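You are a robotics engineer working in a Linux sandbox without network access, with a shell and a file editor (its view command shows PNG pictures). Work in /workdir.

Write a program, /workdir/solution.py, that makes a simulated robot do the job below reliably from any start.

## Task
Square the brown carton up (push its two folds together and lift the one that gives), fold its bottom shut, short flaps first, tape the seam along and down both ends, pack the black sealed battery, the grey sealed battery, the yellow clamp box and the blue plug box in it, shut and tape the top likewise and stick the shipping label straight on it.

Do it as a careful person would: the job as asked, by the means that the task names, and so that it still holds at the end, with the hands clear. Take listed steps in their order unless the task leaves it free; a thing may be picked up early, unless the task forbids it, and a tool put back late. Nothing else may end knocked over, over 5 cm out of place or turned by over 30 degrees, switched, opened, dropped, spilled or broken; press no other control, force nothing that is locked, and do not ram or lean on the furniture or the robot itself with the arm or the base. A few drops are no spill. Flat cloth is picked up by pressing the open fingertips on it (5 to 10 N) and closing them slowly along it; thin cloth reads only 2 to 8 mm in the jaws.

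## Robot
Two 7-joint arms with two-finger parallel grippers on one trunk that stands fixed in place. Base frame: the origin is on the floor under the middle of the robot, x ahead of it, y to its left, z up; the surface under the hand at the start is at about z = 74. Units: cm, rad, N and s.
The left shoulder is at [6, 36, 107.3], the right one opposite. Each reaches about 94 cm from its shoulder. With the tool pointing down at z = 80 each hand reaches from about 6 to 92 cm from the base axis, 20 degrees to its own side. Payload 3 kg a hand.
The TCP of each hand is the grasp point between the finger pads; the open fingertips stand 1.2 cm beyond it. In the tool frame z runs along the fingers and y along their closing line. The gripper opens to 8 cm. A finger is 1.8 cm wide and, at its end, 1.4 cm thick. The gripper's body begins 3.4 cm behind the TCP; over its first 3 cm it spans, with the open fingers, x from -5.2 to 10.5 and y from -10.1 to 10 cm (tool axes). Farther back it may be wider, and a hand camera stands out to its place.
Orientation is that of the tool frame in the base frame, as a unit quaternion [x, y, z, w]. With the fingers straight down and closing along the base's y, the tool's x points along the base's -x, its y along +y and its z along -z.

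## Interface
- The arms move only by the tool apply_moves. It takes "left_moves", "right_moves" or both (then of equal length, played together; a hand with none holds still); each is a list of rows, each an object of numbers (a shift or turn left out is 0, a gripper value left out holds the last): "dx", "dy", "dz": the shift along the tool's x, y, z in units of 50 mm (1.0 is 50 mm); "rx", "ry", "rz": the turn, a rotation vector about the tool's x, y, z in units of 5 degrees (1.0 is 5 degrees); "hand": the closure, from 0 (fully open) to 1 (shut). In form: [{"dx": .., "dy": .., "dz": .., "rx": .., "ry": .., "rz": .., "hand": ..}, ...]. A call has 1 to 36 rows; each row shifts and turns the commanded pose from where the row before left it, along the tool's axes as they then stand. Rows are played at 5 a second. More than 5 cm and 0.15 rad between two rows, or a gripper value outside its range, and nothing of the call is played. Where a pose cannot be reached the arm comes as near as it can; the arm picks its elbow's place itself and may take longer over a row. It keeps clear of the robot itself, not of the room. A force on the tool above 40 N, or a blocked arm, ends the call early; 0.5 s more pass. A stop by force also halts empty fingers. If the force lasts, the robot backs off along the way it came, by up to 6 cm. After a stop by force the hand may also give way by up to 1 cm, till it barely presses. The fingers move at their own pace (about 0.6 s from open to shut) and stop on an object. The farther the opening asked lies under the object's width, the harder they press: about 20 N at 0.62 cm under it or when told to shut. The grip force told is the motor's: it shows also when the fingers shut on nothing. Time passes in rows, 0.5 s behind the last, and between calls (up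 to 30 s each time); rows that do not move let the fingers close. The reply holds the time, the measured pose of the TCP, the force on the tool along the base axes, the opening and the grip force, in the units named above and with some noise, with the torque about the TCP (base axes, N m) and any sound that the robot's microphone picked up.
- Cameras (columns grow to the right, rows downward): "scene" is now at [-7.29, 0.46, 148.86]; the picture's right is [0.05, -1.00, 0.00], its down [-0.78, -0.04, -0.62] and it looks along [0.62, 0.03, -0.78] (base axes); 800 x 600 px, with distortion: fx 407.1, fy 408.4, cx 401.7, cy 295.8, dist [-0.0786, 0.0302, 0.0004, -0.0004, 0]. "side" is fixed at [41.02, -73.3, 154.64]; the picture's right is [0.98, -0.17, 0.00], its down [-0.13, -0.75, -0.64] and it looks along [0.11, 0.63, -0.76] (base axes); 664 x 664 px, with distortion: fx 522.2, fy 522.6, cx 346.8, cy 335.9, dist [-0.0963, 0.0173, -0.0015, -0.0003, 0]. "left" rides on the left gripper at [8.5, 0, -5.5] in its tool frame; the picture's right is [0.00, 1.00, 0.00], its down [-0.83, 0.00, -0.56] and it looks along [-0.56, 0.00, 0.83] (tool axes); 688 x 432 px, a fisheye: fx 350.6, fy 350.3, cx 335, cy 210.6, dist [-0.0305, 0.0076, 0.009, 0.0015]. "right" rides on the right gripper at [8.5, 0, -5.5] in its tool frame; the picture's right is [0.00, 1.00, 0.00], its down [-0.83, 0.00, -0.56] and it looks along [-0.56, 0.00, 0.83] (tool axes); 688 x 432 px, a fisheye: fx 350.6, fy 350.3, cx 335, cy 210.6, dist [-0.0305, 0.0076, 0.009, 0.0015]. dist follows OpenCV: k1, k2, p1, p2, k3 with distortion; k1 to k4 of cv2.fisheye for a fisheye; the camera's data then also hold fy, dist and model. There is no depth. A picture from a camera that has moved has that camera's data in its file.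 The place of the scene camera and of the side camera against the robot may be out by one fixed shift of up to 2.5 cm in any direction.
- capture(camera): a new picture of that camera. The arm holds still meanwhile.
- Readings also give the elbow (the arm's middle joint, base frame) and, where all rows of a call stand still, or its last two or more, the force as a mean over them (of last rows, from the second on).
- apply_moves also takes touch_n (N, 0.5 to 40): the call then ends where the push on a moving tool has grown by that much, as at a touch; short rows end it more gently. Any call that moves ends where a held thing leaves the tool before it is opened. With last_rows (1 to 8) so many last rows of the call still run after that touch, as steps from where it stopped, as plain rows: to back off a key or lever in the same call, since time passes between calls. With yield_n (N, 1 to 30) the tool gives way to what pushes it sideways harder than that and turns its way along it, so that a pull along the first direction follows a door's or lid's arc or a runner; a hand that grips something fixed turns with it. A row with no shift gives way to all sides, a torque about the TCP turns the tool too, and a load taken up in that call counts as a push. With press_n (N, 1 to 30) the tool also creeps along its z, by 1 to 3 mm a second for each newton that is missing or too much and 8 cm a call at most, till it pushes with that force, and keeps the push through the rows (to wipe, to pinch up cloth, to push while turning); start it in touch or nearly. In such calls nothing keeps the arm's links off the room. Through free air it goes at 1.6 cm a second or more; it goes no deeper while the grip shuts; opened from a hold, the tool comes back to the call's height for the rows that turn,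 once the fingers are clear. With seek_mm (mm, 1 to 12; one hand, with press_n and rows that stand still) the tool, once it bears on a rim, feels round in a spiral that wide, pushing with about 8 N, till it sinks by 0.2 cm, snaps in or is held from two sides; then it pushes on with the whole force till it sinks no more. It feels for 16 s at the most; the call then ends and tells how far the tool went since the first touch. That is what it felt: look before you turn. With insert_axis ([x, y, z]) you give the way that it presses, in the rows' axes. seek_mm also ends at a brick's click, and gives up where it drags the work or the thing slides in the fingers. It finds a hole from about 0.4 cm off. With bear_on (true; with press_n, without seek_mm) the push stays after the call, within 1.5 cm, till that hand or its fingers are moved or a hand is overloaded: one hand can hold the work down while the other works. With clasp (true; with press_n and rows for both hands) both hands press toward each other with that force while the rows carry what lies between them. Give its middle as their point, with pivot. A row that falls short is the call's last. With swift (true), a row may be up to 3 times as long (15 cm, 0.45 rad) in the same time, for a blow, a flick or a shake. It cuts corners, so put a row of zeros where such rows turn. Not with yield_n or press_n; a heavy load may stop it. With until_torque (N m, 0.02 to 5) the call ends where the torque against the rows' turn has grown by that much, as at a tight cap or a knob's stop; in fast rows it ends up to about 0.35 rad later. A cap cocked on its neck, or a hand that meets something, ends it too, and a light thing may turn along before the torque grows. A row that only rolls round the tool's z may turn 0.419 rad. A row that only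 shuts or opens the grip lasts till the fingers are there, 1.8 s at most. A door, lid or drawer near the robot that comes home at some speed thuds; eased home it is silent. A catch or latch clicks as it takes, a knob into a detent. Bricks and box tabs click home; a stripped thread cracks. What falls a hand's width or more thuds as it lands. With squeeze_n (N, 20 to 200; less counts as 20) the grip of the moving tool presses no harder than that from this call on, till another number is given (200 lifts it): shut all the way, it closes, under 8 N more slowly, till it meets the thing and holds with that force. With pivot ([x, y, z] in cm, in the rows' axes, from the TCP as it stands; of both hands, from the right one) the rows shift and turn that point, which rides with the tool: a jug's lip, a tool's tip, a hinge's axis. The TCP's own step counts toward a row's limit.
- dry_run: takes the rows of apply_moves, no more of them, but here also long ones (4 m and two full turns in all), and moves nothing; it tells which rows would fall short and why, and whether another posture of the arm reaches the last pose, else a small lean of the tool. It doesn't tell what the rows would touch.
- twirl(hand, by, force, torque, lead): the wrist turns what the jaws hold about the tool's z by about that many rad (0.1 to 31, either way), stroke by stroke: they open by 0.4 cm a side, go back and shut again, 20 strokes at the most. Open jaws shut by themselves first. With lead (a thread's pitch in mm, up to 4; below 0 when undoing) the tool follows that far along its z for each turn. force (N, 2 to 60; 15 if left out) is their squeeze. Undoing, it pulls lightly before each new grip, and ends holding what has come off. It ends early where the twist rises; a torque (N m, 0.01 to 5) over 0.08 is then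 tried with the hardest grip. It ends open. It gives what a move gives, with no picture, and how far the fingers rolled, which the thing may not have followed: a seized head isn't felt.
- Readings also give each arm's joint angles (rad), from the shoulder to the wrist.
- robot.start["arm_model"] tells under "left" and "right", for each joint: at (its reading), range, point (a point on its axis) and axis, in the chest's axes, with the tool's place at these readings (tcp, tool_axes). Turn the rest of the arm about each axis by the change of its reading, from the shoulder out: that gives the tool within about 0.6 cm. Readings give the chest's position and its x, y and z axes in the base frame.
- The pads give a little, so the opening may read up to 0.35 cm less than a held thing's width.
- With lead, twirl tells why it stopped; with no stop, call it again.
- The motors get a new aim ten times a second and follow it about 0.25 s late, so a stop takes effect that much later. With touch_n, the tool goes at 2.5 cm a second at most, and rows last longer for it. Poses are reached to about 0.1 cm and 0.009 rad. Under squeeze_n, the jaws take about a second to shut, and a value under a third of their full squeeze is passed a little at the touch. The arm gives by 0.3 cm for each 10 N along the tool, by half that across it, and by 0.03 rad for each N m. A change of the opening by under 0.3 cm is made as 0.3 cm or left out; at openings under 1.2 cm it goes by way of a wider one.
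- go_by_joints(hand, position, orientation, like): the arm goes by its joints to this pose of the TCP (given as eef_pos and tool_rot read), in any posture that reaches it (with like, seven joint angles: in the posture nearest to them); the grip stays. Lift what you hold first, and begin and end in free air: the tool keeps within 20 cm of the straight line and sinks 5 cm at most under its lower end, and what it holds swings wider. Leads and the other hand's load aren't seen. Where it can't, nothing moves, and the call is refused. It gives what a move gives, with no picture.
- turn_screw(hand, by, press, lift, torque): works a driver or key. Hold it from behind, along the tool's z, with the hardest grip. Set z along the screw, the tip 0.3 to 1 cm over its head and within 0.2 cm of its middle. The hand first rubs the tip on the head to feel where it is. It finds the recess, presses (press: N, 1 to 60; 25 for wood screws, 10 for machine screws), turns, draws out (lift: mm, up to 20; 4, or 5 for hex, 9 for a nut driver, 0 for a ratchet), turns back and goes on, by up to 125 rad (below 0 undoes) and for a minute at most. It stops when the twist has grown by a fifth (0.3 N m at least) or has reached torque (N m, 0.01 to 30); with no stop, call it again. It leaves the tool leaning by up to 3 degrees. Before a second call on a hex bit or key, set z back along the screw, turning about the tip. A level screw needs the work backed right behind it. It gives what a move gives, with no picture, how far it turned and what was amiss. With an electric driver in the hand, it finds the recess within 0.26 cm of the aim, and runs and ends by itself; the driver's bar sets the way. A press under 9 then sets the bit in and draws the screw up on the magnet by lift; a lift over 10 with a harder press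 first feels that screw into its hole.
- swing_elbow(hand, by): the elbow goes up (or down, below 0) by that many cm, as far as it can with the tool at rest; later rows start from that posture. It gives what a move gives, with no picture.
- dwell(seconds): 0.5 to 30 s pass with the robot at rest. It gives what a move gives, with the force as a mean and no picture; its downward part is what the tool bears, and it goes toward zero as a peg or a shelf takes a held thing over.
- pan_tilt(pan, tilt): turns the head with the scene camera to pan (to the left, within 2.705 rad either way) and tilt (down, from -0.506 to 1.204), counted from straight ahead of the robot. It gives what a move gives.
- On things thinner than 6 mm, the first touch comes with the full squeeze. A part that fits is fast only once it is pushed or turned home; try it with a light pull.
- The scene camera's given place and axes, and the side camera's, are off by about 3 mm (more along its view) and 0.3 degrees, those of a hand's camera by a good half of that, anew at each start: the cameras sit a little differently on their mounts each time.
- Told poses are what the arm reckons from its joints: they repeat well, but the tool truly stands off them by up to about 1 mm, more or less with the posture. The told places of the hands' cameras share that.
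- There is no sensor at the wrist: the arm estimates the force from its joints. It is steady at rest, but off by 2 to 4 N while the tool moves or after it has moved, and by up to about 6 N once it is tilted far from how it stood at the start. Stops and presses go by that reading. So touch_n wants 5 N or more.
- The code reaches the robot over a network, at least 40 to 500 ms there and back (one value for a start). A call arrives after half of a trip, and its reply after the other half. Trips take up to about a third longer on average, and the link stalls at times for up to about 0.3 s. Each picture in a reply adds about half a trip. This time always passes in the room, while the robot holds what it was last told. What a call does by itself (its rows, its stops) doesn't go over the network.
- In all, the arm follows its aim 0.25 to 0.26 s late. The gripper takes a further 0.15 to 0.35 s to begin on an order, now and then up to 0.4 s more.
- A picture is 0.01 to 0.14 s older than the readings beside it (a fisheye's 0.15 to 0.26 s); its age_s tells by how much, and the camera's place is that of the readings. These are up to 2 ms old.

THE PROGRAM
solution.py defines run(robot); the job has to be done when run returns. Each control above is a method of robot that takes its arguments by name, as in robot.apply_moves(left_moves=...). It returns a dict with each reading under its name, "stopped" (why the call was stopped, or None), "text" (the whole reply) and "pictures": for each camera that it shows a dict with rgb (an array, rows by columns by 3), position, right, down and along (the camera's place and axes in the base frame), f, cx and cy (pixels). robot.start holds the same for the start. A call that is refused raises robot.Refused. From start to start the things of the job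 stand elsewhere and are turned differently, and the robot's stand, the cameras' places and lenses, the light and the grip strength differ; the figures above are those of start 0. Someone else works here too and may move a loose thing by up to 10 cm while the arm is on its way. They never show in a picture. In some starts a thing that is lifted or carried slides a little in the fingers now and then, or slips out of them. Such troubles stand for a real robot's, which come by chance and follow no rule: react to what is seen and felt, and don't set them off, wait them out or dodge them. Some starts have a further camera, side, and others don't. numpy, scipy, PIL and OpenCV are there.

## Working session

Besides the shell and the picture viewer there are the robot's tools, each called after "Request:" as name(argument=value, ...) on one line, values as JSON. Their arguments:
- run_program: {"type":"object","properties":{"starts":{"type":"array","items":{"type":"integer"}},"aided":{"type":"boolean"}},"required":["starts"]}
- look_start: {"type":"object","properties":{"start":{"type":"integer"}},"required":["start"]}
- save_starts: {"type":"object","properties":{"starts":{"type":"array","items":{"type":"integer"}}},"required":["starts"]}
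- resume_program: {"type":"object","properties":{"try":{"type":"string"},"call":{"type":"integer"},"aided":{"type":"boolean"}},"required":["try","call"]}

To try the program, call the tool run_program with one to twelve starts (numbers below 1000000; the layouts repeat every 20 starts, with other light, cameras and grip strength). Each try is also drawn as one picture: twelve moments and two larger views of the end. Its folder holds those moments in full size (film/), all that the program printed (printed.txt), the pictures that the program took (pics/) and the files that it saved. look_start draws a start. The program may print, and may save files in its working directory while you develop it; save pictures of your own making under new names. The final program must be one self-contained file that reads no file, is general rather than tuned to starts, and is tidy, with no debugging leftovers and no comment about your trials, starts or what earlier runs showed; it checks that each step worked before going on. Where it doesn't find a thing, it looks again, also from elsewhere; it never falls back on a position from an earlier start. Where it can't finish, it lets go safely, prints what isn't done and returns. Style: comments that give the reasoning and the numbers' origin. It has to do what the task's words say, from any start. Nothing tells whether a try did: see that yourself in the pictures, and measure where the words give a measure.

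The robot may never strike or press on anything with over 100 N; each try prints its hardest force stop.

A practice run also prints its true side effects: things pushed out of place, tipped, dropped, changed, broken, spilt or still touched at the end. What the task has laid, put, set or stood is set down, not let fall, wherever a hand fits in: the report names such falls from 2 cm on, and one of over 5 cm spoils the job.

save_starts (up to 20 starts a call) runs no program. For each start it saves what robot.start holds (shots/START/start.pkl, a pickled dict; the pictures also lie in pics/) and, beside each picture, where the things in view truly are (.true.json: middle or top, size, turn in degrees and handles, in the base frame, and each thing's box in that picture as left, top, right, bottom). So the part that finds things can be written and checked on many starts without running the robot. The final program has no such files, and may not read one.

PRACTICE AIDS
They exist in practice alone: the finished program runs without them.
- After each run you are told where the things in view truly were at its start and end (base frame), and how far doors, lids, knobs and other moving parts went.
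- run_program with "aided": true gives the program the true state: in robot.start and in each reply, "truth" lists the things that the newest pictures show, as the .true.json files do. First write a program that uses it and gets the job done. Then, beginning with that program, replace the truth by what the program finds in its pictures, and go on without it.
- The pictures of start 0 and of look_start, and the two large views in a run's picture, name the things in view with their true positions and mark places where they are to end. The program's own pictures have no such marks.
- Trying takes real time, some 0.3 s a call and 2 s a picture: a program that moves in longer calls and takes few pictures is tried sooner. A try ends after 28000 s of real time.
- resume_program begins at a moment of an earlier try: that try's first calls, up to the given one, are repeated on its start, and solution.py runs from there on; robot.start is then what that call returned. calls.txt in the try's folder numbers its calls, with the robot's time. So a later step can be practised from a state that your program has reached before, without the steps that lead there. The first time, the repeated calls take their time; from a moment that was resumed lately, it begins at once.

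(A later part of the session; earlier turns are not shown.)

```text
truly, parts that move: brown carton back top flap turns from 90 (shut) to 0 (open) degrees: 0 at the start, -0.1 to 1.7 on the way, 1.3 at the end; brown carton back wall turns from 90 (shut) to 0 (open) degrees: 178 at the start, 45.5 to 178 on the way, 90.2 at the end; brown carton front top flap turns from 90 (shut) to 0 (open) degrees: 0 at the start, -0.5 to 8.6 on the way, 0.3 at the end; brown carton back bottom flap turns from 90 (shut) to 0 (open) degrees: 0 at the start, -63.5 to 0.2 on the way, -34.2 at the end; brown carton left top flap turns from 90 (shut) to 0 (open) degrees: 0 at the start, 0 to 0 on the way, 0 at the end; brown carton left wall turns from 90 (shut) to 0 (open) degrees: 2 at the start, 2 to 134.5 on the way, 89.8 at the end; brown carton front bottom flap turns from 90 (shut) to 0 (open) degrees: 0 at the start, -0.5 to 34.9 on the way, 13.9 at the end; brown carton left bottom flap turns from 90 (shut) to 0 (open) degrees: 0 at the start, 0 to 114.8 on the way, 80.3 at the end
Stopped: stopped in row 11 (left hand): the force on the tool passed its limit at 47 N (the readings are from after the stop); the commanded pose is now the measured one. Not done: folding the bottom, taping the bottom, turning the carton over, packing it, folding the top, taping the top, sticking the label on.

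start 152: the program ran to its end; ended at 985 s after 429 calls; force stops 0; side effects: none; picture: runs/123_start152/film.png
truly, at the start (base frame, cm): brown carton middle [35.6, -3.0, 74.2], turned -73.0 degrees; black sealed battery middle [39.5, 16.8, 76.9], turned -160.0 degrees; brown carton inside top [31.3, -4.3, 82.8], turned -73.0 degrees; grey sealed battery middle [39.0, 27.5, 76.9], turned -99.0 degrees; yellow clamp box middle [52.6, 24.3, 76.0], turned 46.0 degrees; blue plug box middle [58.2, 36.1, 76.2], turned -6.0 degrees; shipping label middle [62.7, -37.7, 81.5], turned -93.0 degrees; carton leaflet middle [78.8, -4.7, 87.3], turned -85.0 degrees; brown carton back top flap middle [49.5, -16.6, 75.2], turned to 0.0 degrees (shut 90.0, open 0.0); brown carton right top flap middle [50.1, -20.0, 74.5], turned to -0.0 degrees (shut 90.0, open 0.0); label feeder middle [65.3, -37.8, 77.7], turned -93.0 degrees; brown carton back wall middle [40.5, -19.3, 75.2], turned to 178.0 degrees (shut 90.0, open 0.0); brown carton front top flap middle [44.6, -0.3, 74.2], turned to 0.0 degrees (shut 90.0, open 0.0); brown carton right wall middle [41.5, -22.7, 74.5], turned to 2.0 degrees (shut 90.0, open 0.0); brown carton left top flap middle [43.2, 3.0, 74.9], turned to 0.0 degrees (shut 90.0, open 0.0)
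truly, at the end (base frame, cm): brown carton middle [48.6, 15.6, 79.2], turned 0.0 degrees; black sealed battery middle [43.7, 4.1, 77.6], turned 91.0 degrees; brown carton inside top [48.6, 6.9, 74.8], turned 0.0 degrees; grey sealed battery middle [50.3, 4.2, 77.2], turned -90.0 degrees; yellow clamp box middle [58.3, 3.6, 76.7], turned 90.0 degrees; blue plug box middle [39.2, 4.0, 77.0], turned -89.0 degrees; shipping label middle [49.2, 2.7, 84.5], turned -90.0 degrees; red tape gun middle [39.3, -44.7, 76.9], turned 36.0 degrees; label feeder middle [65.3, -37.8, 77.7], turned -93.0 degrees; brown carton front top flap middle [48.6, 11.3, 84.3], turned to 90.2 degrees (shut 90.0, open 0.0); brown carton left top flap middle [40.9, 7.0, 83.9], turned to 89.9 degrees (shut 90.0, open 0.0)
truly, parts that move: brown carton back top flap turns from 90 (shut) to 0 (open) degrees: 0 at the start, -71.5 to 90.3 on the way, 90.1 at the end; brown carton right top flap turns from 90 (shut) to 0 (open) degrees: -0 at the start, -0 to 114.5 on the way, 89.9 at the end; brown carton back wall turns from 90 (shut) to 0 (open) degrees: 178 at the start, 45.5 to 178 on the way, 91.1 at the end; brown carton front top flap turns from 90 (shut) to 0 (open) degrees: 0 at the start, -3.5 to 90.3 on the way, 90.2 at the end; brown carton right wall turns from 90 (shut) to 0 (open) degrees: 2 at the start, 2 to 134.5 on the way, 88.9 at the end; brown carton left top flap turns from 90 (shut) to 0 (open) degrees: 0 at the start, -0.3 to 113.2 on the way, 89.9 at the end; brown carton right bottom flap turns from 90 (shut) to 0 (open) degrees: -0 at the start, -0.1 to 115.8 on the way, 89.7 at the end; brown carton back bottom flap turns from 90 (shut) to 0 (open) degrees: 0 at the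 start, -63.5 to 90.3 on the way, 90 at the end

start 154: the program ran to its end; ended at 1201 s after 509 calls; force stops 0; side effects: none; picture: runs/123_start154/film.png
truly, at the start (base frame, cm): brown carton middle [42.2, 1.2, 74.2], turned 13.0 degrees; black sealed battery middle [33.6, 20.4, 76.9], turned 173.0 degrees; brown carton inside top [43.2, -3.1, 82.8], turned 13.0 degrees; grey sealed battery middle [47.4, 30.7, 76.9], turned 138.0 degrees; yellow clamp box middle [47.8, 43.0, 76.0], turned 80.0 degrees; blue plug box middle [69.7, 34.4, 76.2], turned -115.0 degrees; shipping label middle [62.6, -27.6, 81.5], turned -91.0 degrees; brown carton left bottom flap middle [40.8, -8.3, 74.9], turned to 0.0 degrees (shut 90.0, open 0.0); brown carton left wall middle [38.7, 0.4, 74.9], turned to 2.0 degrees (shut 90.0, open 0.0); brown carton front bottom flap middle [44.3, -7.9, 74.2], turned to 0.0 degrees (shut 90.0, open 0.0); brown carton back top flap middle [56.6, 14.2, 75.2], turned to 0.0 degrees (shut 90.0, open 0.0); brown carton right top flap middle [60.1, 14.6, 74.5], turned to -0.0 degrees (shut 90.0, open 0.0); brown carton left top flap middle [36.7, 9.2, 74.9], turned to 0.0 degrees (shut 90.0, open 0.0); brown carton front top flap middle [40.1, 10.4, 74.2], turned to 0.0 degrees (shut 90.0, open 0.0); brown carton back bottom flap middle [60.8, -4.1, 75.2], turned to 0.0 degrees (shut 90.0, open 0.0); brown carton back wall middle [58.7, 5.0, 75.2], turned to 178.0 degrees (shut 90.0, open 0.0)
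truly, at the end (base frame, cm): brown carton middle [52.2, 15.1, 79.2], turned 0.0 degrees; black sealed battery middle [46.9, 3.5, 77.6], turned 90.0 degrees; brown carton inside top [52.1, 6.4, 74.8], turned 0.0 degrees; grey sealed battery middle [53.4, 3.4, 77.2], turned 90.0 degrees; yellow clamp box middle [61.4, 3.2, 76.7], turned 89.0 degrees; blue plug box middle [42.5, 3.7, 77.0], turned -90.0 degrees; shipping label middle [50.7, 2.2, 84.5], turned -93.0 degrees; red tape gun middle [41.3, -39.0, 76.9], turned 41.0 degrees; brown carton front top flap middle [52.1, 10.7, 84.3], turned to 90.2 degrees (shut 90.0, open 0.0); label feeder middle [65.2, -27.7, 77.7], turned -91.0 degrees; brown carton left top flap middle [44.4, 6.5, 83.9], turned to 89.9 degrees (shut 90.0, open 0.0)
truly, parts that move: brown carton left bottom flap turns from 90 (shut) to 0 (open) degrees: 0 at the start, 0 to 114.2 on the way, 89.7 at the end; brown carton left wall turns from 90 (shut) to 0 (open) degrees: 2 at the start, 2 to 134.6 on the way, 89.1 at the end; brown carton front bottom flap turns from 90 (shut) to 0 (open) degrees: 0 at the start, -0.3 to 90.3 on the way, 90 at the end; brown carton back top flap turns from 90 (shut) to 0 (open) degrees: 0 at the start, -71.1 to 90.3 on the way, 90.1 at the end; brown carton right top flap turns from 90 (shut) to 0 (open) degrees: -0 at the start, -0 to 114.3 on the way, 89.9 at the end; brown carton left top flap turns from 90 (shut) to 0 (open) degrees: 0 at the start, 0 to 113.6 on the way, 89.9 at the end; brown carton front top flap turns from 90 (shut) to 0 (open) degrees: 0 at the start, -2 to 90.3 on the way, 90.2 at the end; brown carton back bottom flap turns from 90 (shut) to 0 (open) degrees: 0 at the start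, -63.7 to 90.3 on the way, 90 at the end

start 156: the program ran to its end; ended at 1076 s after 423 calls; force stops 0; side effects: none; picture: runs/123_start156/film.png
truly, at the start (base frame, cm): brown carton middle [51.6, 8.9, 74.2], turned -57.0 degrees; black sealed battery middle [45.4, 43.0, 76.9], turned -89.0 degrees; brown carton inside top [47.8, 6.5, 82.8], turned -57.0 degrees; grey sealed battery middle [73.4, 20.7, 76.9], turned 62.0 degrees; yellow clamp box middle [75.2, 6.4, 76.0], turned -44.0 degrees; blue plug box middle [69.4, 36.3, 76.2], turned -73.0 degrees; shipping label middle [71.3, -21.8, 81.5], turned -90.0 degrees; label feeder middle [73.9, -21.8, 77.7], turned -90.0 degrees; brown carton back bottom flap middle [52.9, -10.5, 75.2], turned to 0.0 degrees (shut 90.0, open 0.0); brown carton back wall middle [60.8, -5.4, 75.2], turned to 178.0 degrees (shut 90.0, open 0.0); brown carton left top flap middle [57.2, 16.7, 74.9], turned to 0.0 degrees (shut 90.0, open 0.0); brown carton left wall middle [49.7, 11.9, 74.9], turned to 2.0 degrees (shut 90.0, open 0.0); red tape gun middle [49.5, -35.6, 76.9], turned 35.0 degrees; brown carton back top flap middle [68.7, -0.3, 75.2], turned to 0.0 degrees (shut 90.0, open 0.0); brown carton front top flap middle [59.5, 14.0, 74.2], turned to 0.0 degrees (shut 90.0, open 0.0); brown carton left bottom flap middle [42.1, 7.0, 74.9], turned to 0.0 degrees (shut 90.0, open 0.0)
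truly, at the end (base frame, cm): brown carton middle [52.0, 15.6, 79.2], turned 0.0 degrees; black sealed battery middle [46.9, 4.1, 77.6], turned -89.0 degrees; brown carton inside top [52.0, 7.0, 74.8], turned 0.0 degrees; grey sealed battery middle [53.4, 4.0, 77.2], turned 90.0 degrees; yellow clamp box middle [61.5, 3.7, 76.7], turned -91.0 degrees; blue plug box middle [42.5, 3.9, 77.0], turned -89.0 degrees; shipping label middle [52.1, 3.3, 84.5], turned -86.0 degrees; red tape gun middle [50.0, -36.3, 76.9], turned 34.0 degrees; brown carton front top flap middle [52.0, 11.3, 84.3], turned to 90.2 degrees (shut 90.0, open 0.0); brown carton left top flap middle [44.3, 7.0, 83.9], turned to 89.9 degrees (shut 90.0, open 0.0)
truly, parts that move: brown carton back bottom flap turns from 90 (shut) to 0 (open) degrees: 0 at the start, -62.7 to 90.3 on the way, 90 at the end; brown carton back wall turns from 90 (shut) to 0 (open) degrees: 178 at the start, 45 to 178 on the way, 90.8 at the end; brown carton left top flap turns from 90 (shut) to 0 (open) degrees: 0 at the start, 0 to 113.6 on the way, 89.9 at the end; brown carton left wall turns from 90 (shut) to 0 (open) degrees: 2 at the start, 2 to 135 on the way, 89.2 at the end; brown carton back top flap turns from 90 (shut) to 0 (open) degrees: 0 at the start, -70.6 to 90.3 on the way, 89.9 at the end; brown carton front top flap turns from 90 (shut) to 0 (open) degrees: 0 at the start, -2.5 to 90.3 on the way, 90.2 at the end; brown carton left bottom flap turns from 90 (shut) to 0 (open) degrees: 0 at the start, 0 to 114.5 on the way, 89.7 at the end; brown carton front bottom flap turns from 90 (shut) to 0 (open) degrees: 0 at the start, 0 to 90.3 on the way, 90 at the end

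start 157: the program ran to its end; ended at 223 s after 97 calls; force stops 3, the hardest at 40 N; side effects: none; picture: runs/123_start157/film.png
truly, at the start (base frame, cm): brown carton middle [58.0, 8.5, 74.2], turned -90.0 degrees; black sealed battery middle [62.9, 36.3, 76.9], turned -64.0 degrees; brown carton inside top [53.5, 8.5, 82.8], turned -90.0 degrees; grey sealed battery middle [57.7, 46.6, 76.9], turned 5.0 degrees; yellow clamp box middle [77.5, 18.4, 76.0], turned 23.0 degrees; blue plug box middle [76.4, 39.7, 76.2], turned -89.0 degrees; shipping label middle [75.5, -30.0, 81.5], turned -90.0 degrees; brown carton back bottom flap middle [48.6, -8.5, 75.2], turned to 0.0 degrees (shut 90.0, open 0.0); brown carton back wall middle [58.0, -8.5, 75.2], turned to 178.0 degrees (shut 90.0, open 0.0); brown carton right bottom flap middle [49.0, -12.0, 74.5], turned to -0.0 degrees (shut 90.0, open 0.0); brown carton front bottom flap middle [48.6, 8.5, 74.2], turned to 0.0 degrees (shut 90.0, open 0.0); brown carton right wall middle [58.0, -12.0, 74.5], turned to 2.0 degrees (shut 90.0, open 0.0); brown carton left bottom flap middle [49.0, 12.0, 74.9], turned to 0.0 degrees (shut 90.0, open 0.0); brown carton left wall middle [58.0, 12.0, 74.9], turned to 2.0 degrees (shut 90.0, open 0.0); brown carton back top flap middle [67.4, -8.5, 75.2], turned to 0.0 degrees (shut 90.0, open 0.0); brown carton right top flap middle [67.0, -12.0, 74.5], turned to -0.0 degrees (shut 90.0, open 0.0)
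truly, at the end (base frame, cm): brown carton middle [52.8, 22.5, 74.2], turned -91.0 degrees; black sealed battery middle [69.0, 46.8, 76.9], turned -90.0 degrees; brown carton inside top [48.3, 22.5, 82.8], turned -91.0 degrees; grey sealed battery middle [72.0, 30.8, 76.9], turned -90.0 degrees; yellow clamp box middle [56.7, 49.6, 76.0], turned 0.0 degrees; blue plug box middle [76.4, 39.7, 76.2], turned -89.0 degrees; shipping label middle [75.5, -30.0, 81.5], turned -90.0 degrees; brown carton left bottom flap middle [43.9, 27.0, 78.2], turned to 0.2 degrees (shut 90.0, open 0.0); brown carton left wall middle [52.9, 26.9, 78.3], turned to 25.9 degrees (shut 90.0, open 0.0); red tape gun middle [54.5, -35.6, 76.9], turned 35.0 degrees; brown carton left top flap middle [61.9, 26.7, 78.3], turned to 0.0 degrees (shut 90.0, open 0.0); brown carton front bottom flap middle [43.4, 22.6, 74.2], turned to 0.1 degrees (shut 90.0, open 0.0); brown carton back bottom flap middle [43.2, 7.3, 82.0], turned to 0.0 degrees (shut 90.0, open 0.0)
truly, parts that move: brown carton back bottom flap turns from 90 (shut) to 0 (open) degrees: 0 at the start, 0 to 0 on the way, 0 at the end; brown carton back wall turns from 90 (shut) to 0 (open) degrees: 178 at the start, 97.6 to 178 on the way, 154.1 at the end; brown carton right bottom flap turns from 90 (shut) to 0 (open) degrees: -0 at the start, -0 to -0 on the way, -0 at the end; brown carton front bottom flap turns from 90 (shut) to 0 (open) degrees: 0 at the start, 0 to 0.1 on the way, 0.1 at the end; brown carton right wall turns from 90 (shut) to 0 (open) degrees: 2 at the start, 2 to 82.4 on the way, 25.9 at the end; brown carton left bottom flap turns from 90 (shut) to 0 (open) degrees: 0 at the start, 0 to 0.2 on the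 way, 0.2 at the end; brown carton left wall turns from 90 (shut) to 0 (open) degrees: 2 at the start, 2 to 82.4 on the way, 25.9 at the end; brown carton back top flap turns from 90 (shut) to 0 (open) degrees: 0 at the start, 0 to 0 on the way, 0 at the end
Stopped: stopped in row 25 (left hand): the force on the tool passed its limit at 40 N (the readings are from after the stop); the commanded pose is now the measured one. Not done: squaring the carton up, standing it up, folding the bottom, taping the bottom, turning the carton over, packing it, folding the top, taping the top, sticking the label on.

start 159: the program ran to its end; ended at 989 s after 451 calls; force stops 0; side effects: none; picture: runs/123_start159/film.png
truly, at the start (base frame, cm): brown carton middle [38.3, 12.3, 74.2], turned -77.0 degrees; black sealed battery middle [52.1, 34.6, 76.9], turned 65.0 degrees; brown carton inside top [33.9, 11.2, 82.8], turned -77.0 degrees; grey sealed battery middle [34.8, 32.5, 76.9], turned 175.0 degrees; yellow clamp box middle [68.0, 11.7, 76.0], turned -94.0 degrees; blue plug box middle [67.2, 30.7, 76.2], turned 131.0 degrees; shipping label middle [67.2, -30.6, 81.5], turned -94.0 degrees; carton leaflet middle [83.7, -0.4, 87.3], turned -87.0 degrees; brown carton back top flap middle [51.4, -2.1, 75.2], turned to 0.0 degrees (shut 90.0, open 0.0); brown carton back wall middle [42.2, -4.3, 75.2], turned to 178.0 degrees (shut 90.0, open 0.0); brown carton front top flap middle [47.4, 14.4, 74.2], turned to 0.0 degrees (shut 90.0, open 0.0); brown carton left top flap middle [46.2, 17.8, 74.9], turned to 0.0 degrees (shut 90.0, open 0.0); label feeder middle [69.7, -30.7, 77.7], turned -94.0 degrees; brown carton left wall middle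 [37.5, 15.7, 74.9], turned to 2.0 degrees (shut 90.0, open 0.0); brown carton back bottom flap middle [33.1, -6.4, 75.2], turned to 0.0 degrees (shut 90.0, open 0.0); red tape gun middle [45.3, -33.5, 76.9], turned 30.0 degrees
truly, at the end (base frame, cm): brown carton middle [51.6, 15.4, 79.2], turned 0.0 degrees; black sealed battery middle [46.6, 4.2, 77.6], turned 91.0 degrees; brown carton inside top [51.7, 6.8, 74.8], turned 0.0 degrees; grey sealed battery middle [53.1, 4.2, 77.2], turned 91.0 degrees; yellow clamp box middle [60.9, 3.8, 76.7], turned -90.0 degrees; blue plug box middle [42.2, 3.9, 77.0], turned 91.0 degrees; shipping label middle [52.3, 2.6, 84.5], turned -90.0 degrees; red tape gun middle [44.9, -33.6, 76.9], turned 28.0 degrees; brown carton front top flap middle [51.7, 11.1, 84.3], turned to 90.2 degrees (shut 90.0, open 0.0); brown carton left top flap middle [44.0, 6.8, 83.9], turned to 89.9 degrees (shut 90.0, open 0.0); label feeder middle [69.7, -30.7, 77.7], turned -94.0 degrees
truly, parts that move: brown carton back top flap turns from 90 (shut) to 0 (open) degrees: 0 at the start, -71.2 to 90.3 on the way, 90.1 at the end; brown carton back wall turns from 90 (shut) to 0 (open) degrees: 178 at the start, 45.4 to 178 on the way, 91.1 at the end; brown carton front top flap turns from 90 (shut) to 0 (open) degrees: 0 at the start, -1.7 to 90.3 on the way, 90.2 at the end; brown carton left top flap turns from 90 (shut) to 0 (open) degrees: 0 at the start, 0 to 113.7 on the way, 89.9 at the end; brown carton left wall turns from 90 (shut) to 0 (open) degrees: 2 at the start, 2 to 134.6 on the way, 88.9 at the end; brown carton back bottom flap turns from 90 (shut) to 0 (open) degrees: 0 at the start, -63.5 to 90.3 on the way, 90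 at the end; brown carton left bottom flap turns from 90 (shut) to 0 (open) degrees: 0 at the start, 0 to 114.8 on the way, 89.7 at the end; brown carton front bottom flap turns from 90 (shut) to 0 (open) degrees: 0 at the start, -0.2 to 90.3 on the way, 90 at the end
```

```bash
cd /workdir; ./ls_ 123 190
```

```text
## 123_start142 0
# label -0.9564128006886263 0.8691588785046729
## 123_start144 0
 740.9 carry:334 L[62.2,48.0,97.1] F[0,-0,0] g0.0 thud !! row 4 (left hand): the held thing left the tool
 > find_item ('grey sealed battery', (62.3, 47.7, 2.1 deg), (9.7, 2.5, 5.2), '[62.2, 48.0, 76.9] -179.0 t0')
 965.2 run_tape:1028 F[4,3,3] g2.5/35N snap 
TROUBLE Trouble('a pose is out of reach') ['once:1090', 'return_gun:919', 'go:1314', 'go:-590']
 > taped False
# label 0.8257707229704176 0.9904761904761905
## 123_start147 1
 > still_there (False, 'blue plug box', (49.8, 46.8, -9.1 deg), (8.0, 4.5, 4.5), '[49.9, 46.7, 76.2] -9.0 t0')
TROUBLE Trouble('the carton does not stay square') ['attempt:113', 'square:547']
 > find_item ('yellow clamp box', (61.5, 49.4, -0.3 deg), (8.5, 5.0, 4.0), '[61.0, 49.0, 76.0] 180.0 t0')
 > find_item ('blue plug box', (70.6, 33.2, -90.9 deg), (8.0, 4.5, 4.5), '[70.0, 32.9, 76.2] -90.0 t0')
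 > find_item ('black sealed battery', (70.5, 43.3, 89.2 deg), (9.7, 4.3, 5.2), '[70.0, 43.0, 76.9] 90.0 t0')
 > find_item ('grey sealed battery', (75.9, 27.2, 0.4 deg), (9.7, 2.5, 5.2), '[75.2, 27.0, 76.9] 180.0 t0')
TROUBLE Trouble('the carton does not stay square') ['attempt:113', 'square:547']
 > find_item ('yellow clamp box', (61.4, 49.4, -0.2 deg), (8.5, 5.0, 4.0), '[61.0, 49.0, 76.0] 180.0 t0')
 > find_item ('blue plug box', (70.6, 33.2, -90.5 deg), (8.0, 4.5, 4.5), '[70.0, 32.9, 76.2] -90.0 t0')
 > find_item ('black sealed battery', (70.5, 43.3, 89.0 deg), (9.7, 4.3, 5.2), '[70.0, 43.0, 76.9] 90.0 t0')
 > find_item ('grey sealed battery', (75.9, 27.2, 0.2 deg), (9.7, 2.5, 5.2), '[75.2, 27.0, 76.9] 180.0 t0')
FAILED Trouble('the carton does not stay square') ['go:2229', '<lambda>:2101', 'attempt:958', 'square:1388']
TROUBLE Trouble('the carton does not stay square') ['go:1388', '<lambda>:1260', 'attempt:117', 'square:547']
## 123_start149 0
 > still_there (False, 'blue plug box', (43.2, 45.1, 52.1 deg), (8.0, 4.5, 4.5), '[43.0, 45.2, 76.2] -128.0 t0')
 677.4 pick:320 L[71.1,43.0,86.0] F[-0,0,-2] g3.9 !! row 4 (left hand): the held thing left the tool
 748.9 carry:334 L[53.5,20.9,101.1] F[-2,1,-2] g0.1 thud !! row 17 (left hand): the held thing left the tool
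 > find_item ('black sealed battery', (58.7, 28.6, 118.4 deg), (9.7, 4.3, 5.2), '[58.9, 28.7, 76.9] 120.0 t0')
# label 0.0732610031914046 0.8476190476190476
## 123_start150 0
 > find_item ('blue plug box', (61.4, 34.5, 88.4 deg), (8.0, 4.5, 4.5), '[61.5, 34.6, 76.2] -91.0 t0')
 > still_there (False, 'blue plug box', (61.4, 34.5, 88.4 deg), (8.0, 4.5, 4.5), '[61.5, 34.6, 76.2] -91.0 t0')
# label -0.21363260366771852 0.8095238095238095
## 123_start151 1
 > still_there (False, 'black sealed battery', (66.1, 23.4, 132.9 deg), (9.7, 4.3, 5.2), '[65.9, 23.5, 76.9] 133.0 t0')
TROUBLE Trouble('a pose is out of reach') ['attempt:113', 'fold:691', 'go:1314', 'go:-590']
 395.6 fold:695 L[43.2,7.2,97.7] F[2,1,-2] g0.6 R[55.7,-12.6,99.5] F[3,-0,-3] g2.4 !! row 11 (left hand): the force on the tool passed its limit at 46 N 
TROUBLE Trouble('stopped in row 11 (left hand): the force on the tool passed its limit at 46 N 
 473.3 fold:695 L[43.5,7.8,97.8] F[1,1,-1] g1.0 R[54.8,-12.6,99.6] F[2,-0,-4] g2.4 !! row 11 (left hand): the force on the tool passed its limit at 47 N 
FAILED Trouble('stopped in row 11 (left hand): the force on the tool passed its limit at 47 N 
TROUBLE Trouble('stopped in row 11 (left hand): the force on the tool passed its limit at 47 N 
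## 123_start152 0
 592.7 carry:334 L[67.1,32.1,96.7] F[-0,1,-1] g1.1 thud !! row 4 (left hand): the held thing left the tool
 > find_item ('blue plug box', (61.6, 32.0, -94.0 deg), (8.0, 4.5, 4.5), '[61.5, 32.1, 76.2] -93.0 t90')
# label 0.3303237416321723 0.7019230769230769
## 123_start154 0
 961.8 return_gun:919 R[40.3,-32.8,88.6] F[0,0,0] g0.0 Gh[-3.8,0.9,13.8]/49/t0 !! row 7 (right hand): the held thing left the tool
TROUBLE Trouble('stopped in row 7 (right hand): the held thing left the tool; the commanded pose is now the measured one') ['once:1090', 'return_gun:919', 'go:1314', 'go:-590']
# label -2.629705761306195 0.7757009345794392
## 123_start156 0
 > still_there (False, 'yellow clamp box', (74.9, 15.6, 133.4 deg), (8.5, 5.0, 4.0), '[74.9, 15.5, 76.0] -47.0 t0')
# label 4.284188977430297 0.839622641509434
## 123_start157 1
 147.6 push_folds:517 L[53.0,39.0,78.0] F[-2,-3,2] g6.4 R[52.4,-8.5,83.6] F[0,-1,1] g6.4 !! row 31 (left hand): the force on the tool passed its limit at 40 N 
TROUBLE Trouble('stopped in row 31 (left hand): the force on the tool passed its limit at 40 N 
 > find_item ('yellow clamp box', (57.2, 49.7, 1.0 deg), (8.5, 5.0, 4.0), '[57.0, 49.4, 76.0] 0.0 t0')
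 > find_item ('blue plug box', (76.9, 39.9, 92.3 deg), (8.0, 4.5, 4.5), '[76.4, 39.7, 76.2] -89.0 t0')
 > find_item ('black sealed battery', (69.4, 47.0, 91.1 deg), (9.7, 4.3, 5.2), '[69.0, 46.8, 76.9] -90.0 t0')
 > find_item ('grey sealed battery', (72.2, 30.9, -92.4 deg), (9.7, 2.5, 5.2), '[72.0, 30.8, 76.9] -90.0 t0')
 179.4 push_folds:517 L[52.9,38.7,78.1] F[-2,-5,0] g6.4 R[52.3,-8.4,83.6] F[1,-1,0] g6.4 C[52.8,22.5,74.2]/-91/t0 !! row 25 (left hand): the force on the tool passed its limit at 40 N 
TROUBLE Trouble('stopped in row 25 (left hand): the force on the tool passed its limit at 40 N 
 > find_item ('yellow clamp box', (57.0, 49.6, 1.4 deg), (8.5, 5.0, 4.0), '[56.9, 49.4, 76.0] 1.0 t0')
 > find_item ('blue plug box', (76.9, 39.9, 90.9 deg), (8.0, 4.5, 4.5), '[76.4, 39.7, 76.2] -89.0 t0')
 > find_item ('black sealed battery', (69.4, 46.9, 90.4 deg), (9.7, 4.3, 5.2), '[69.0, 46.8, 76.9] -90.0 t0')
 > find_item ('grey sealed battery', (72.4, 30.9, -89.6 deg), (9.7, 2.5, 5.2), '[72.0, 30.8, 76.9] -90.0 t0')
 208.6 push_folds:517 L[52.8,38.6,78.1] F[-0,-2,-2] g6.4 R[52.0,-8.4,83.7] F[0,-1,2] g6.4 !! row 25 (left hand): the force on the tool passed its limit at 40 N 
FAILED Trouble('stopped in row 25 (left hand): the force on the tool passed its limit at 40 N 
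TROUBLE Trouble('stopped in row 25 (left hand): the force on the tool passed its limit at 40 N 
## 123_start159 0
 > still_there (False, 'black sealed battery', (56.2, 38.9, 66.0 deg), (9.7, 4.3, 5.2), '[56.2, 38.7, 76.9] 66.0 t0')
TROUBLE Trouble('a pose is out of reach') ['clear_way:452', 'pick:317', 'go:1314', 'go:-590']
 > find_item ('yellow clamp box', (67.9, 11.8, 86.8 deg), (8.5, 5.0, 4.0), '[68.0, 11.7, 76.0] -94.0 t0')
 > find_item ('blue plug box', (67.1, 30.9, -50.8 deg), (8.0, 4.5, 4.5), '[67.2, 30.7, 76.2] 131.0 t0')
 > find_item ('black sealed battery', (70.8, 42.1, -89.2 deg), (9.7, 4.3, 5.2), '[71.0, 42.0, 76.9] 90.0 t0')
 > find_item ('grey sealed battery', (34.6, 32.6, -3.9 deg), (9.7, 2.5, 5.2), '[34.8, 32.5, 76.9] 175.0 t0')
 87.6 pick:320 L[34.8,32.4,85.5] F[0,1,-1] g0.0 !! row 4 (left hand): the held thing left the tool
# label -0.1611701601896452 0.9142857142857143
## 123_start160 0
# label -0.23631706397578844 0.8490566037735849
```

```bash
cd /workdir && ./lg2 123_start147 190 | grep -A22 -m1 "push_folds"; echo; ./lg2 123_start157 190 | grep -A22 -m1 "push_folds"; echo;  ./lg2 123_start160 190 | grep -A12 -m1 "push_folds"
```

```text
 156.3 push_folds:512 L[50.6,27.2,76.5] F[-0,0,-0] g6.4 R[50.4,-18.9,76.9] F[0,-2,0] g6.4 [0.2,0.4,0.2,2.5,0.6,0.2,1.4] 
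 158.0 push_folds:513 L[50.5,26.1,75.5] F[0,0,-0] g6.4 R[50.5,-17.9,76.1] F[2,-1,-0] g6.4 
 163.9 push_folds:514 R[50.5,-14.0,85.3] F[1,-6,-1] g6.4 C[50.6,13.3,74.4]/-90/t1 w=32 
 167.4 push_folds:522 L[50.6,26.7,75.7] F[-0,2,0] g6.4 R[50.5,-2.3,92.4] F[2,-4,0] g6.4 C[50.6,13.0,74.2]/-90/t0 w=81 
 169.1 push_folds:525 R[50.5,-2.1,92.3] F[-1,-5,10] g6.4 C[50.6,13.0,74.2]/-90/t0 w=82 
 172.0 push_folds:527 L[50.6,44.2,97.5] F[0,0,-0] g6.4 C[50.6,13.0,74.2]/-90/t0 w=82 
 175.2 push_folds:534 R[50.6,11.9,87.8] F[0,-1,-0] g6.4 C[50.8,21.6,74.2]/-90/t0 w=26 
 188.1 push_folds:535 L[50.6,44.1,97.4] F[-0,1,0] g6.4 R[50.6,11.9,87.8] F[0,-1,-0] g6.4 
 191.6 push_folds:536 R[50.5,0.5,95.0] F[2,0,1] g6.4 
 > see_tube ((50.7, 21.5, -90.3 deg), 29, None, ' w=26')
 207.4 push_folds:517 L[50.9,37.7,76.8] F[1,1,1] g6.4 R[50.5,-9.8,82.8] F[2,-2,0] g6.4 w=26 [1.4,0.5,-0.8,2.3,1.1,0.6,1.3] 
 208.9 push_folds:518 L[50.7,35.3,75.6] F[2,1,1] g6.4 R[50.6,-7.6,82.4] F[1,-2,-0] g6.4 
 212.8 push_folds:522 L[50.7,35.3,75.6] F[0,1,1] g6.4 R[50.8,6.5,92.4] F[0,-0,1] g6.4 
 214.6 push_folds:525 R[50.7,6.6,91.5] F[0,-0,0] g6.4 
 217.5 push_folds:527 L[50.9,52.8,97.4] F[0,0,-0] g6.4 
 220.6 push_folds:534 R[50.8,20.8,85.8] F[3,-1,0] g6.4 
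 233.5 push_folds:535 L[50.8,52.8,97.4] F[1,0,-0] g6.4 R[50.8,20.8,85.8] F[2,-1,1] g6.4 
 237.0 push_folds:536 R[50.7,9.4,93.2] F[2,-1,1] g6.4 
 > see_tube ((50.7, 21.5, -90.4 deg), 29, None, ' w=26')
 252.9 push_folds:517 L[51.0,37.9,76.8] F[2,-0,0] g6.4 R[50.5,-9.7,82.9] F[1,-1,-0] g6.4 [1.3,0.4,-0.7,2.3,1.0,0.5,1.3] 
 254.5 push_folds:518 L[50.8,35.3,75.6] F[0,0,1] g6.4 R[50.5,-7.6,82.5] F[2,0,-0] g6.4 
 258.4 push_folds:522 L[50.8,35.3,75.6] F[2,0,1] g6.4 R[50.6,6.5,92.3] F[1,-1,1] g6.4 
 260.1 push_folds:525 R[50.6,6.6,90.7] F[1,-0,1] g6.4 

 99.7 push_folds:512 L[52.7,27.3,76.4] F[-1,-2,0] g6.4 R[52.4,-18.7,77.1] F[-0,-0,0] g6.4 w=2 [0.4,0.5,-0.0,2.4,0.7,0.3,1.3] 
 101.1 push_folds:513 L[52.8,26.2,75.4] F[0,-2,-2] g6.4 R[52.4,-17.9,76.0] F[-0,-1,1] g6.4 
 106.7 push_folds:514 R[52.4,-13.9,85.2] F[0,-5,-0] g6.4 w=31 
 110.0 push_folds:522 L[52.8,26.8,75.6] F[-2,-2,2] g6.4 R[52.5,-2.2,92.4] F[0,-4,1] g6.4 w=82 
 111.5 push_folds:525 R[52.5,-2.2,92.3] F[-3,-5,11] g6.4 
 114.1 push_folds:527 L[52.9,44.2,97.4] F[-3,-3,-1] g6.4 w=82 
 116.9 push_folds:534 R[52.6,11.9,87.8] F[1,-2,1] g6.4 w=25 
 129.5 push_folds:535 L[53.0,44.1,97.4] F[-2,-3,-3] g6.4 R[52.6,11.9,87.8] F[1,-1,2] g6.4 
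 132.8 push_folds:536 R[52.5,0.5,95.0] F[-0,-1,-0] g6.4 
 > see_tube ((52.8, 22.6, -90.9 deg), 28, None, ' w=25')
 147.6 push_folds:517 L[53.0,39.0,78.0] F[-2,-3,2] g6.4 R[52.4,-8.5,83.6] F[0,-1,1] g6.4 [1.2,0.5,-0.7,2.3,0.9,0.6,1.4] !! row 31 (left hand): the force on the tool passed its limit at 40 N 
TROUBLE Trouble('stopped in row 31 (left hand): the force on the tool passed its limit at 40 N (the readings are from after the ['push_folds:517', 'travel:-576', 'go:1314', 'go:-590']
 > see_tube ((52.7, 22.5, -90.9 deg), 28, None, ' w=25')
 > find_item ('yellow clamp box', (57.2, 49.7, 1.0 deg), (8.5, 5.0, 4.0), '[57.0, 49.4, 76.0] 0.0 t0')
 > find_item ('blue plug box', (76.9, 39.9, 92.3 deg), (8.0, 4.5, 4.5), '[76.4, 39.7, 76.2] -89.0 t0')
 > find_item ('black sealed battery', (69.4, 47.0, 91.1 deg), (9.7, 4.3, 5.2), '[69.0, 46.8, 76.9] -90.0 t0')
 > find_item ('grey sealed battery', (72.2, 30.9, -92.4 deg), (9.7, 2.5, 5.2), '[72.0, 30.8, 76.9] -90.0 t0')
 179.4 push_folds:517 L[52.9,38.7,78.1] F[-2,-5,0] g6.4 R[52.3,-8.4,83.6] F[1,-1,0] g6.4 C[52.8,22.5,74.2]/-91/t0 w=25 [0.1,0.4,0.4,2.3,0.2,0.4,1.9] !! row 25 (left hand): the force on the t
TROUBLE Trouble('stopped in row 25 (left hand): the force on the tool passed its limit at 40 N (the readings are from after the ['push_folds:517', 'travel:-576', 'go:1314', 'go:-590']
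 > see_tube ((52.7, 22.6, -91.0 deg), 28, '[52.8, 22.5, 74.2] -91.0 t0', ' C[52.8,22.5,74.2]/-91/t0 w=25')
 > find_item ('yellow clamp box', (57.0, 49.6, 1.4 deg), (8.5, 5.0, 4.0), '[56.9, 49.4, 76.0] 1.0 t0')
 > find_item ('blue plug box', (76.9, 39.9, 90.9 deg), (8.0, 4.5, 4.5), '[76.4, 39.7, 76.2] -89.0 t0')
 > find_item ('black sealed battery', (69.4, 46.9, 90.4 deg), (9.7, 4.3, 5.2), '[69.0, 46.8, 76.9] -90.0 t0')

 147.8 push_folds:512 L[51.5,19.9,76.4] F[0,1,0] g6.4 R[51.7,-26.1,77.1] F[-0,-0,1] g6.4 w=2 [0.1,0.4,0.1,2.4,0.6,0.3,1.2] 
 149.6 push_folds:513 L[51.4,18.8,75.5] F[-0,1,0] g6.4 R[51.6,-25.1,76.0] F[1,-1,1] g6.4 
 155.5 push_folds:514 R[51.6,-21.2,85.2] F[-0,-5,1] g6.4 w=33 
 159.1 push_folds:522 L[51.5,19.4,75.7] F[0,2,0] g6.4 R[51.5,-9.5,92.4] F[1,-3,1] g6.4 w=82 
 160.7 push_folds:525 R[51.5,-9.5,92.3] F[2,-4,9] g6.4 w=82 
 163.7 push_folds:527 L[51.4,36.8,97.4] F[1,-2,0] g6.4 w=82 
 166.8 push_folds:534 R[51.2,4.7,87.9] F[1,-1,2] g6.4 w=134 
 179.8 push_folds:535 L[51.4,36.9,97.4] F[0,-1,0] g6.4 R[51.2,4.7,87.9] F[1,-0,2] g6.4 
 183.3 push_folds:536 R[51.4,-6.7,95.1] F[0,-1,2] g6.4 w=91 
 > see_tube ((51.1, 5.7, -89.3 deg), 91, '[51.3, 5.7, 74.2] -89.0 t0', ' C[51.3,5.7,74.2]/-89/t0 w=91')
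=== STEP 2 standing it up
 206.2 clasp:574 L[50.8,24.9,88.2] F[1,-1,3] g7.2 R[51.1,-13.7,88.1] F[1,-0,1] g7.2 [0.9,0.5,-0.8,2.4,1.8,1.6,0.1] 
 207.9 clasp:575 L[50.7,20.4,83.1] F[2,-1,3] g7.2 R[51.2,-9.0,83.1] F[-0,2,-0] g7.2 
```

```bash
cd /workdir && awk '$2>140 && $2<158' runs/123_start147/calls.txt | cut -c1-70; awk '$2>88 && $2<100' runs/123_start157/calls.txt | cut -c1-70; grep -h "push_folds:5[23][45]" runs/12[03]_*/log.txt | sed 's/ [fklr][bt]=[-0-9]*//g' | cut -c1-110 | grep -v "535" | awk '{print $2,$3,$4,$NF}' | paste - - | head -24
```

```text
71 140.8 s apply_moves
72 142.9 s apply_moves
73 146.2 s apply_moves
74 146.6 s capture
75 147.2 s capture
76 156.3 s apply_moves
50 88.3 s apply_moves
51 91.4 s apply_moves
52 91.5 s capture
53 91.7 s capture
54 99.7 s apply_moves
push_folds:524 L[50.6,44.1,97.5] F[2,1,1] w=83	push_folds:524 L[51.8,44.2,97.5] F[-1,-3,1] w=82
push_folds:524 L[51.5,48.2,97.3] F[1,1,2] w=82	push_folds:524 L[52.7,44.1,97.5] F[0,-0,-2] w=82
push_folds:524 L[52.5,44.2,97.4] F[2,-1,1] w=82	push_folds:524 L[51.8,44.3,97.6] F[-0,-1,-2] w=82
push_folds:524 L[51.7,41.4,97.4] F[-0,0,-0] w=83	push_folds:524 L[52.4,41.1,97.2] F[-0,-1,-3] w=82
push_folds:525 R[52.3,-1.1,92.4] F[-3,-5,10] w=83	push_folds:534 R[52.2,12.9,88.0] F[-1,0,3] w=134
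push_folds:525 R[51.8,-2.3,92.3] F[-1,-4,10] w=82	push_folds:534 R[51.9,11.8,87.9] F[-0,-1,3] w=134
push_folds:525 R[50.5,-2.1,92.3] F[-1,-5,10] w=82	push_folds:534 R[50.6,11.9,87.8] F[0,-1,-0] w=26
push_folds:525 R[50.7,6.6,91.5] F[0,-0,0] g6.4	push_folds:534 R[50.8,20.8,85.8] F[3,-1,0] g6.4
push_folds:525 R[50.6,6.6,90.7] F[1,-0,1] g6.4	push_folds:525 R[50.7,6.7,91.2] F[1,-1,1] g6.4
push_folds:525 R[50.6,6.5,90.7] F[1,-1,1] g6.4	push_folds:525 R[50.7,6.6,90.9] F[2,-1,-0] g6.4
push_folds:525 R[50.6,6.6,90.7] F[2,-2,0] g6.4	push_folds:525 R[50.6,6.6,90.8] F[3,-2,-1] g6.4
push_folds:525 R[50.7,6.5,90.7] F[2,0,0] g6.4	push_folds:525 R[50.7,6.5,90.8] F[1,-1,1] g6.4
push_folds:525 R[50.8,6.4,91.3] F[2,-1,1] g6.4	push_folds:534 R[50.9,20.6,85.8] F[1,-2,0] g6.4
push_folds:525 R[50.6,6.6,90.6] F[2,-1,-1] g6.4	push_folds:525 R[52.5,5.1,92.3] F[-2,-5,9] g6.4
push_folds:534 R[51.9,19.1,87.9] F[-1,-0,2] w=134	push_folds:525 R[51.9,-9.6,92.3] F[-4,-4,10] w=82
push_folds:534 R[52.0,4.5,88.0] F[-1,0,6] w=134	push_folds:525 R[51.9,3.0,92.3] F[0,-4,11] w=83
push_folds:534 R[51.9,17.1,87.9] F[1,1,0] w=134	push_folds:525 R[47.9,-5.3,92.3] F[-3,-3,10] w=82
push_folds:534 R[47.8,8.8,87.9] F[-1,2,2] w=134	push_folds:525 R[52.3,-0.2,92.3] F[-2,-6,8] g6.4
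push_folds:534 R[51.9,13.9,87.9] F[0,-1,3] w=134	push_folds:525 R[52.3,-0.0,92.3] F[1,-4,10] w=82
push_folds:534 R[52.0,14.1,87.9] F[4,2,1] w=135	push_folds:525 R[52.5,-2.2,92.3] F[-3,-5,11] g6.4
push_folds:534 R[52.6,11.9,87.8] F[1,-2,1] w=25	push_folds:525 R[51.7,-1.2,92.4] F[-2,-5,9] w=82
push_folds:534 R[51.6,13.0,87.9] F[-0,0,2] w=134	push_folds:525 R[51.5,-9.5,92.3] F[2,-4,9] w=82
push_folds:534 R[51.2,4.7,87.9] F[1,-1,2] w=134	
```

```bash
cd /workdir && wc -l p1_core.py p2_vision.py p3_job.py && grep -n "^    def \|^def \|^class " p3_job.py
```

```text
   291 p1_core.py
   550 p2_vision.py
  1284 p3_job.py
  2125 total
6:def solid(place, low, high, lean=0):
10:def cloud(*boxes):
17:def clearance(points, solids):
26:def corners(solids):
30:def hand_cloud(pose, gap):
74:class Job:
75:    def __init__(self, robot):
91:    def let_go(self):
109:    def attempt(self, step, look_again, times=3):
121:    def view(self, camera):
127:    def park(self, hands=None):
134:    def watch(self, middle):
144:    def look_around(self):
157:    def find(self, name, search, first=None, least=0.55):
170:    def tools(self, gun=True):
174:    def fixtures(self, gun=True):
178:    def goods(self, but=None):
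182:    def find_item(self, name, first=None):
195:    def find_gun(self, first=None):
198:    def find_flat(self, first=None):
201:    def see_flat(self):
211:    def see_tube(self):
223:    def see_box(self, flaps=None):
236:    def survey(self):
259:    def see_table(self):
269:    def choose_grip(self, name):
286:    def still_there(self, name):
297:    def holds(self, item):
300:    def still_holds(self, item):
305:    def pick(self, name):
327:    def carrying_height(self):
331:    def carry(self, item, goal):
342:    def set_down(self, item, local, place):
356:    def kept_free(self, route=()):
366:    def free_spots(self, name, busy):
388:    def set_aside(self, name, local, busy):
407:    def choose_station(self):
421:    def drag_route(self):
438:    def clear_way(self, route):
455:    def drag(self, route):
476:    def lay_out_flat(self):
491:    def push_folds(self, angle):
538:    def square(self):
549:    def see_lying(self):
554:    def turn_over(self, place, look_again, half, wide, below, above, rolls, slopes):
591:    def stand_up(self):
602:    def turn_upright(self):
609:    def on_long_flap(self, hand, out=0, radius=6.9, box=None):
619:    def spread_flap(self, most, hold):
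641:    def bend_flap(self, start, end):
644:    def release_flap(self, hold):
651:    def fold(self):
712:    def shut(self):
715:    def fold_bottom(self):
722:    def gun_goal(self):
728:    def gun_route(self, others):
765:    def plan_slide(self):
793:    def slide_gun(self):
808:    def turn_gun_over(self):
825:    def lay_gun_down(self):
855:    def see_gun(self, slack=12):
882:    def on_handle(self, off, turn=np.eye(3)):
885:    def take_gun(self):
904:    def lifting_gun(self, slid=0.0):
912:    def return_gun(self):
926:    def gun_in_hand(self):
941:    def roller(self, x, high, lean, y=0, tip=0, yaw=0):
950:    def roller_at(self):
954:    def feel(self, start, toward, attitude, give, most):
972:    def touch(self, start, toward, attitude, give):
978:    def start_tape(self, top):
1003:    def run_tape(self):
1035:    def end_tape(self, start, top, straight):
1064:    def taped(self):
1081:    def tape(self):
1106:    def put_in(self, item, end, lean, opening):
1144:    def count_in(self):
1156:    def pack_item(self, name, end, lean, opening):
1169:    def pack(self):
1188:    def on_label_end(place, deg, gap, lean, lift=0.0):
1197:    def take_label(self):
1226:    def stick_label(self):
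1258:    def steps(self):
1274:def run(robot):
```

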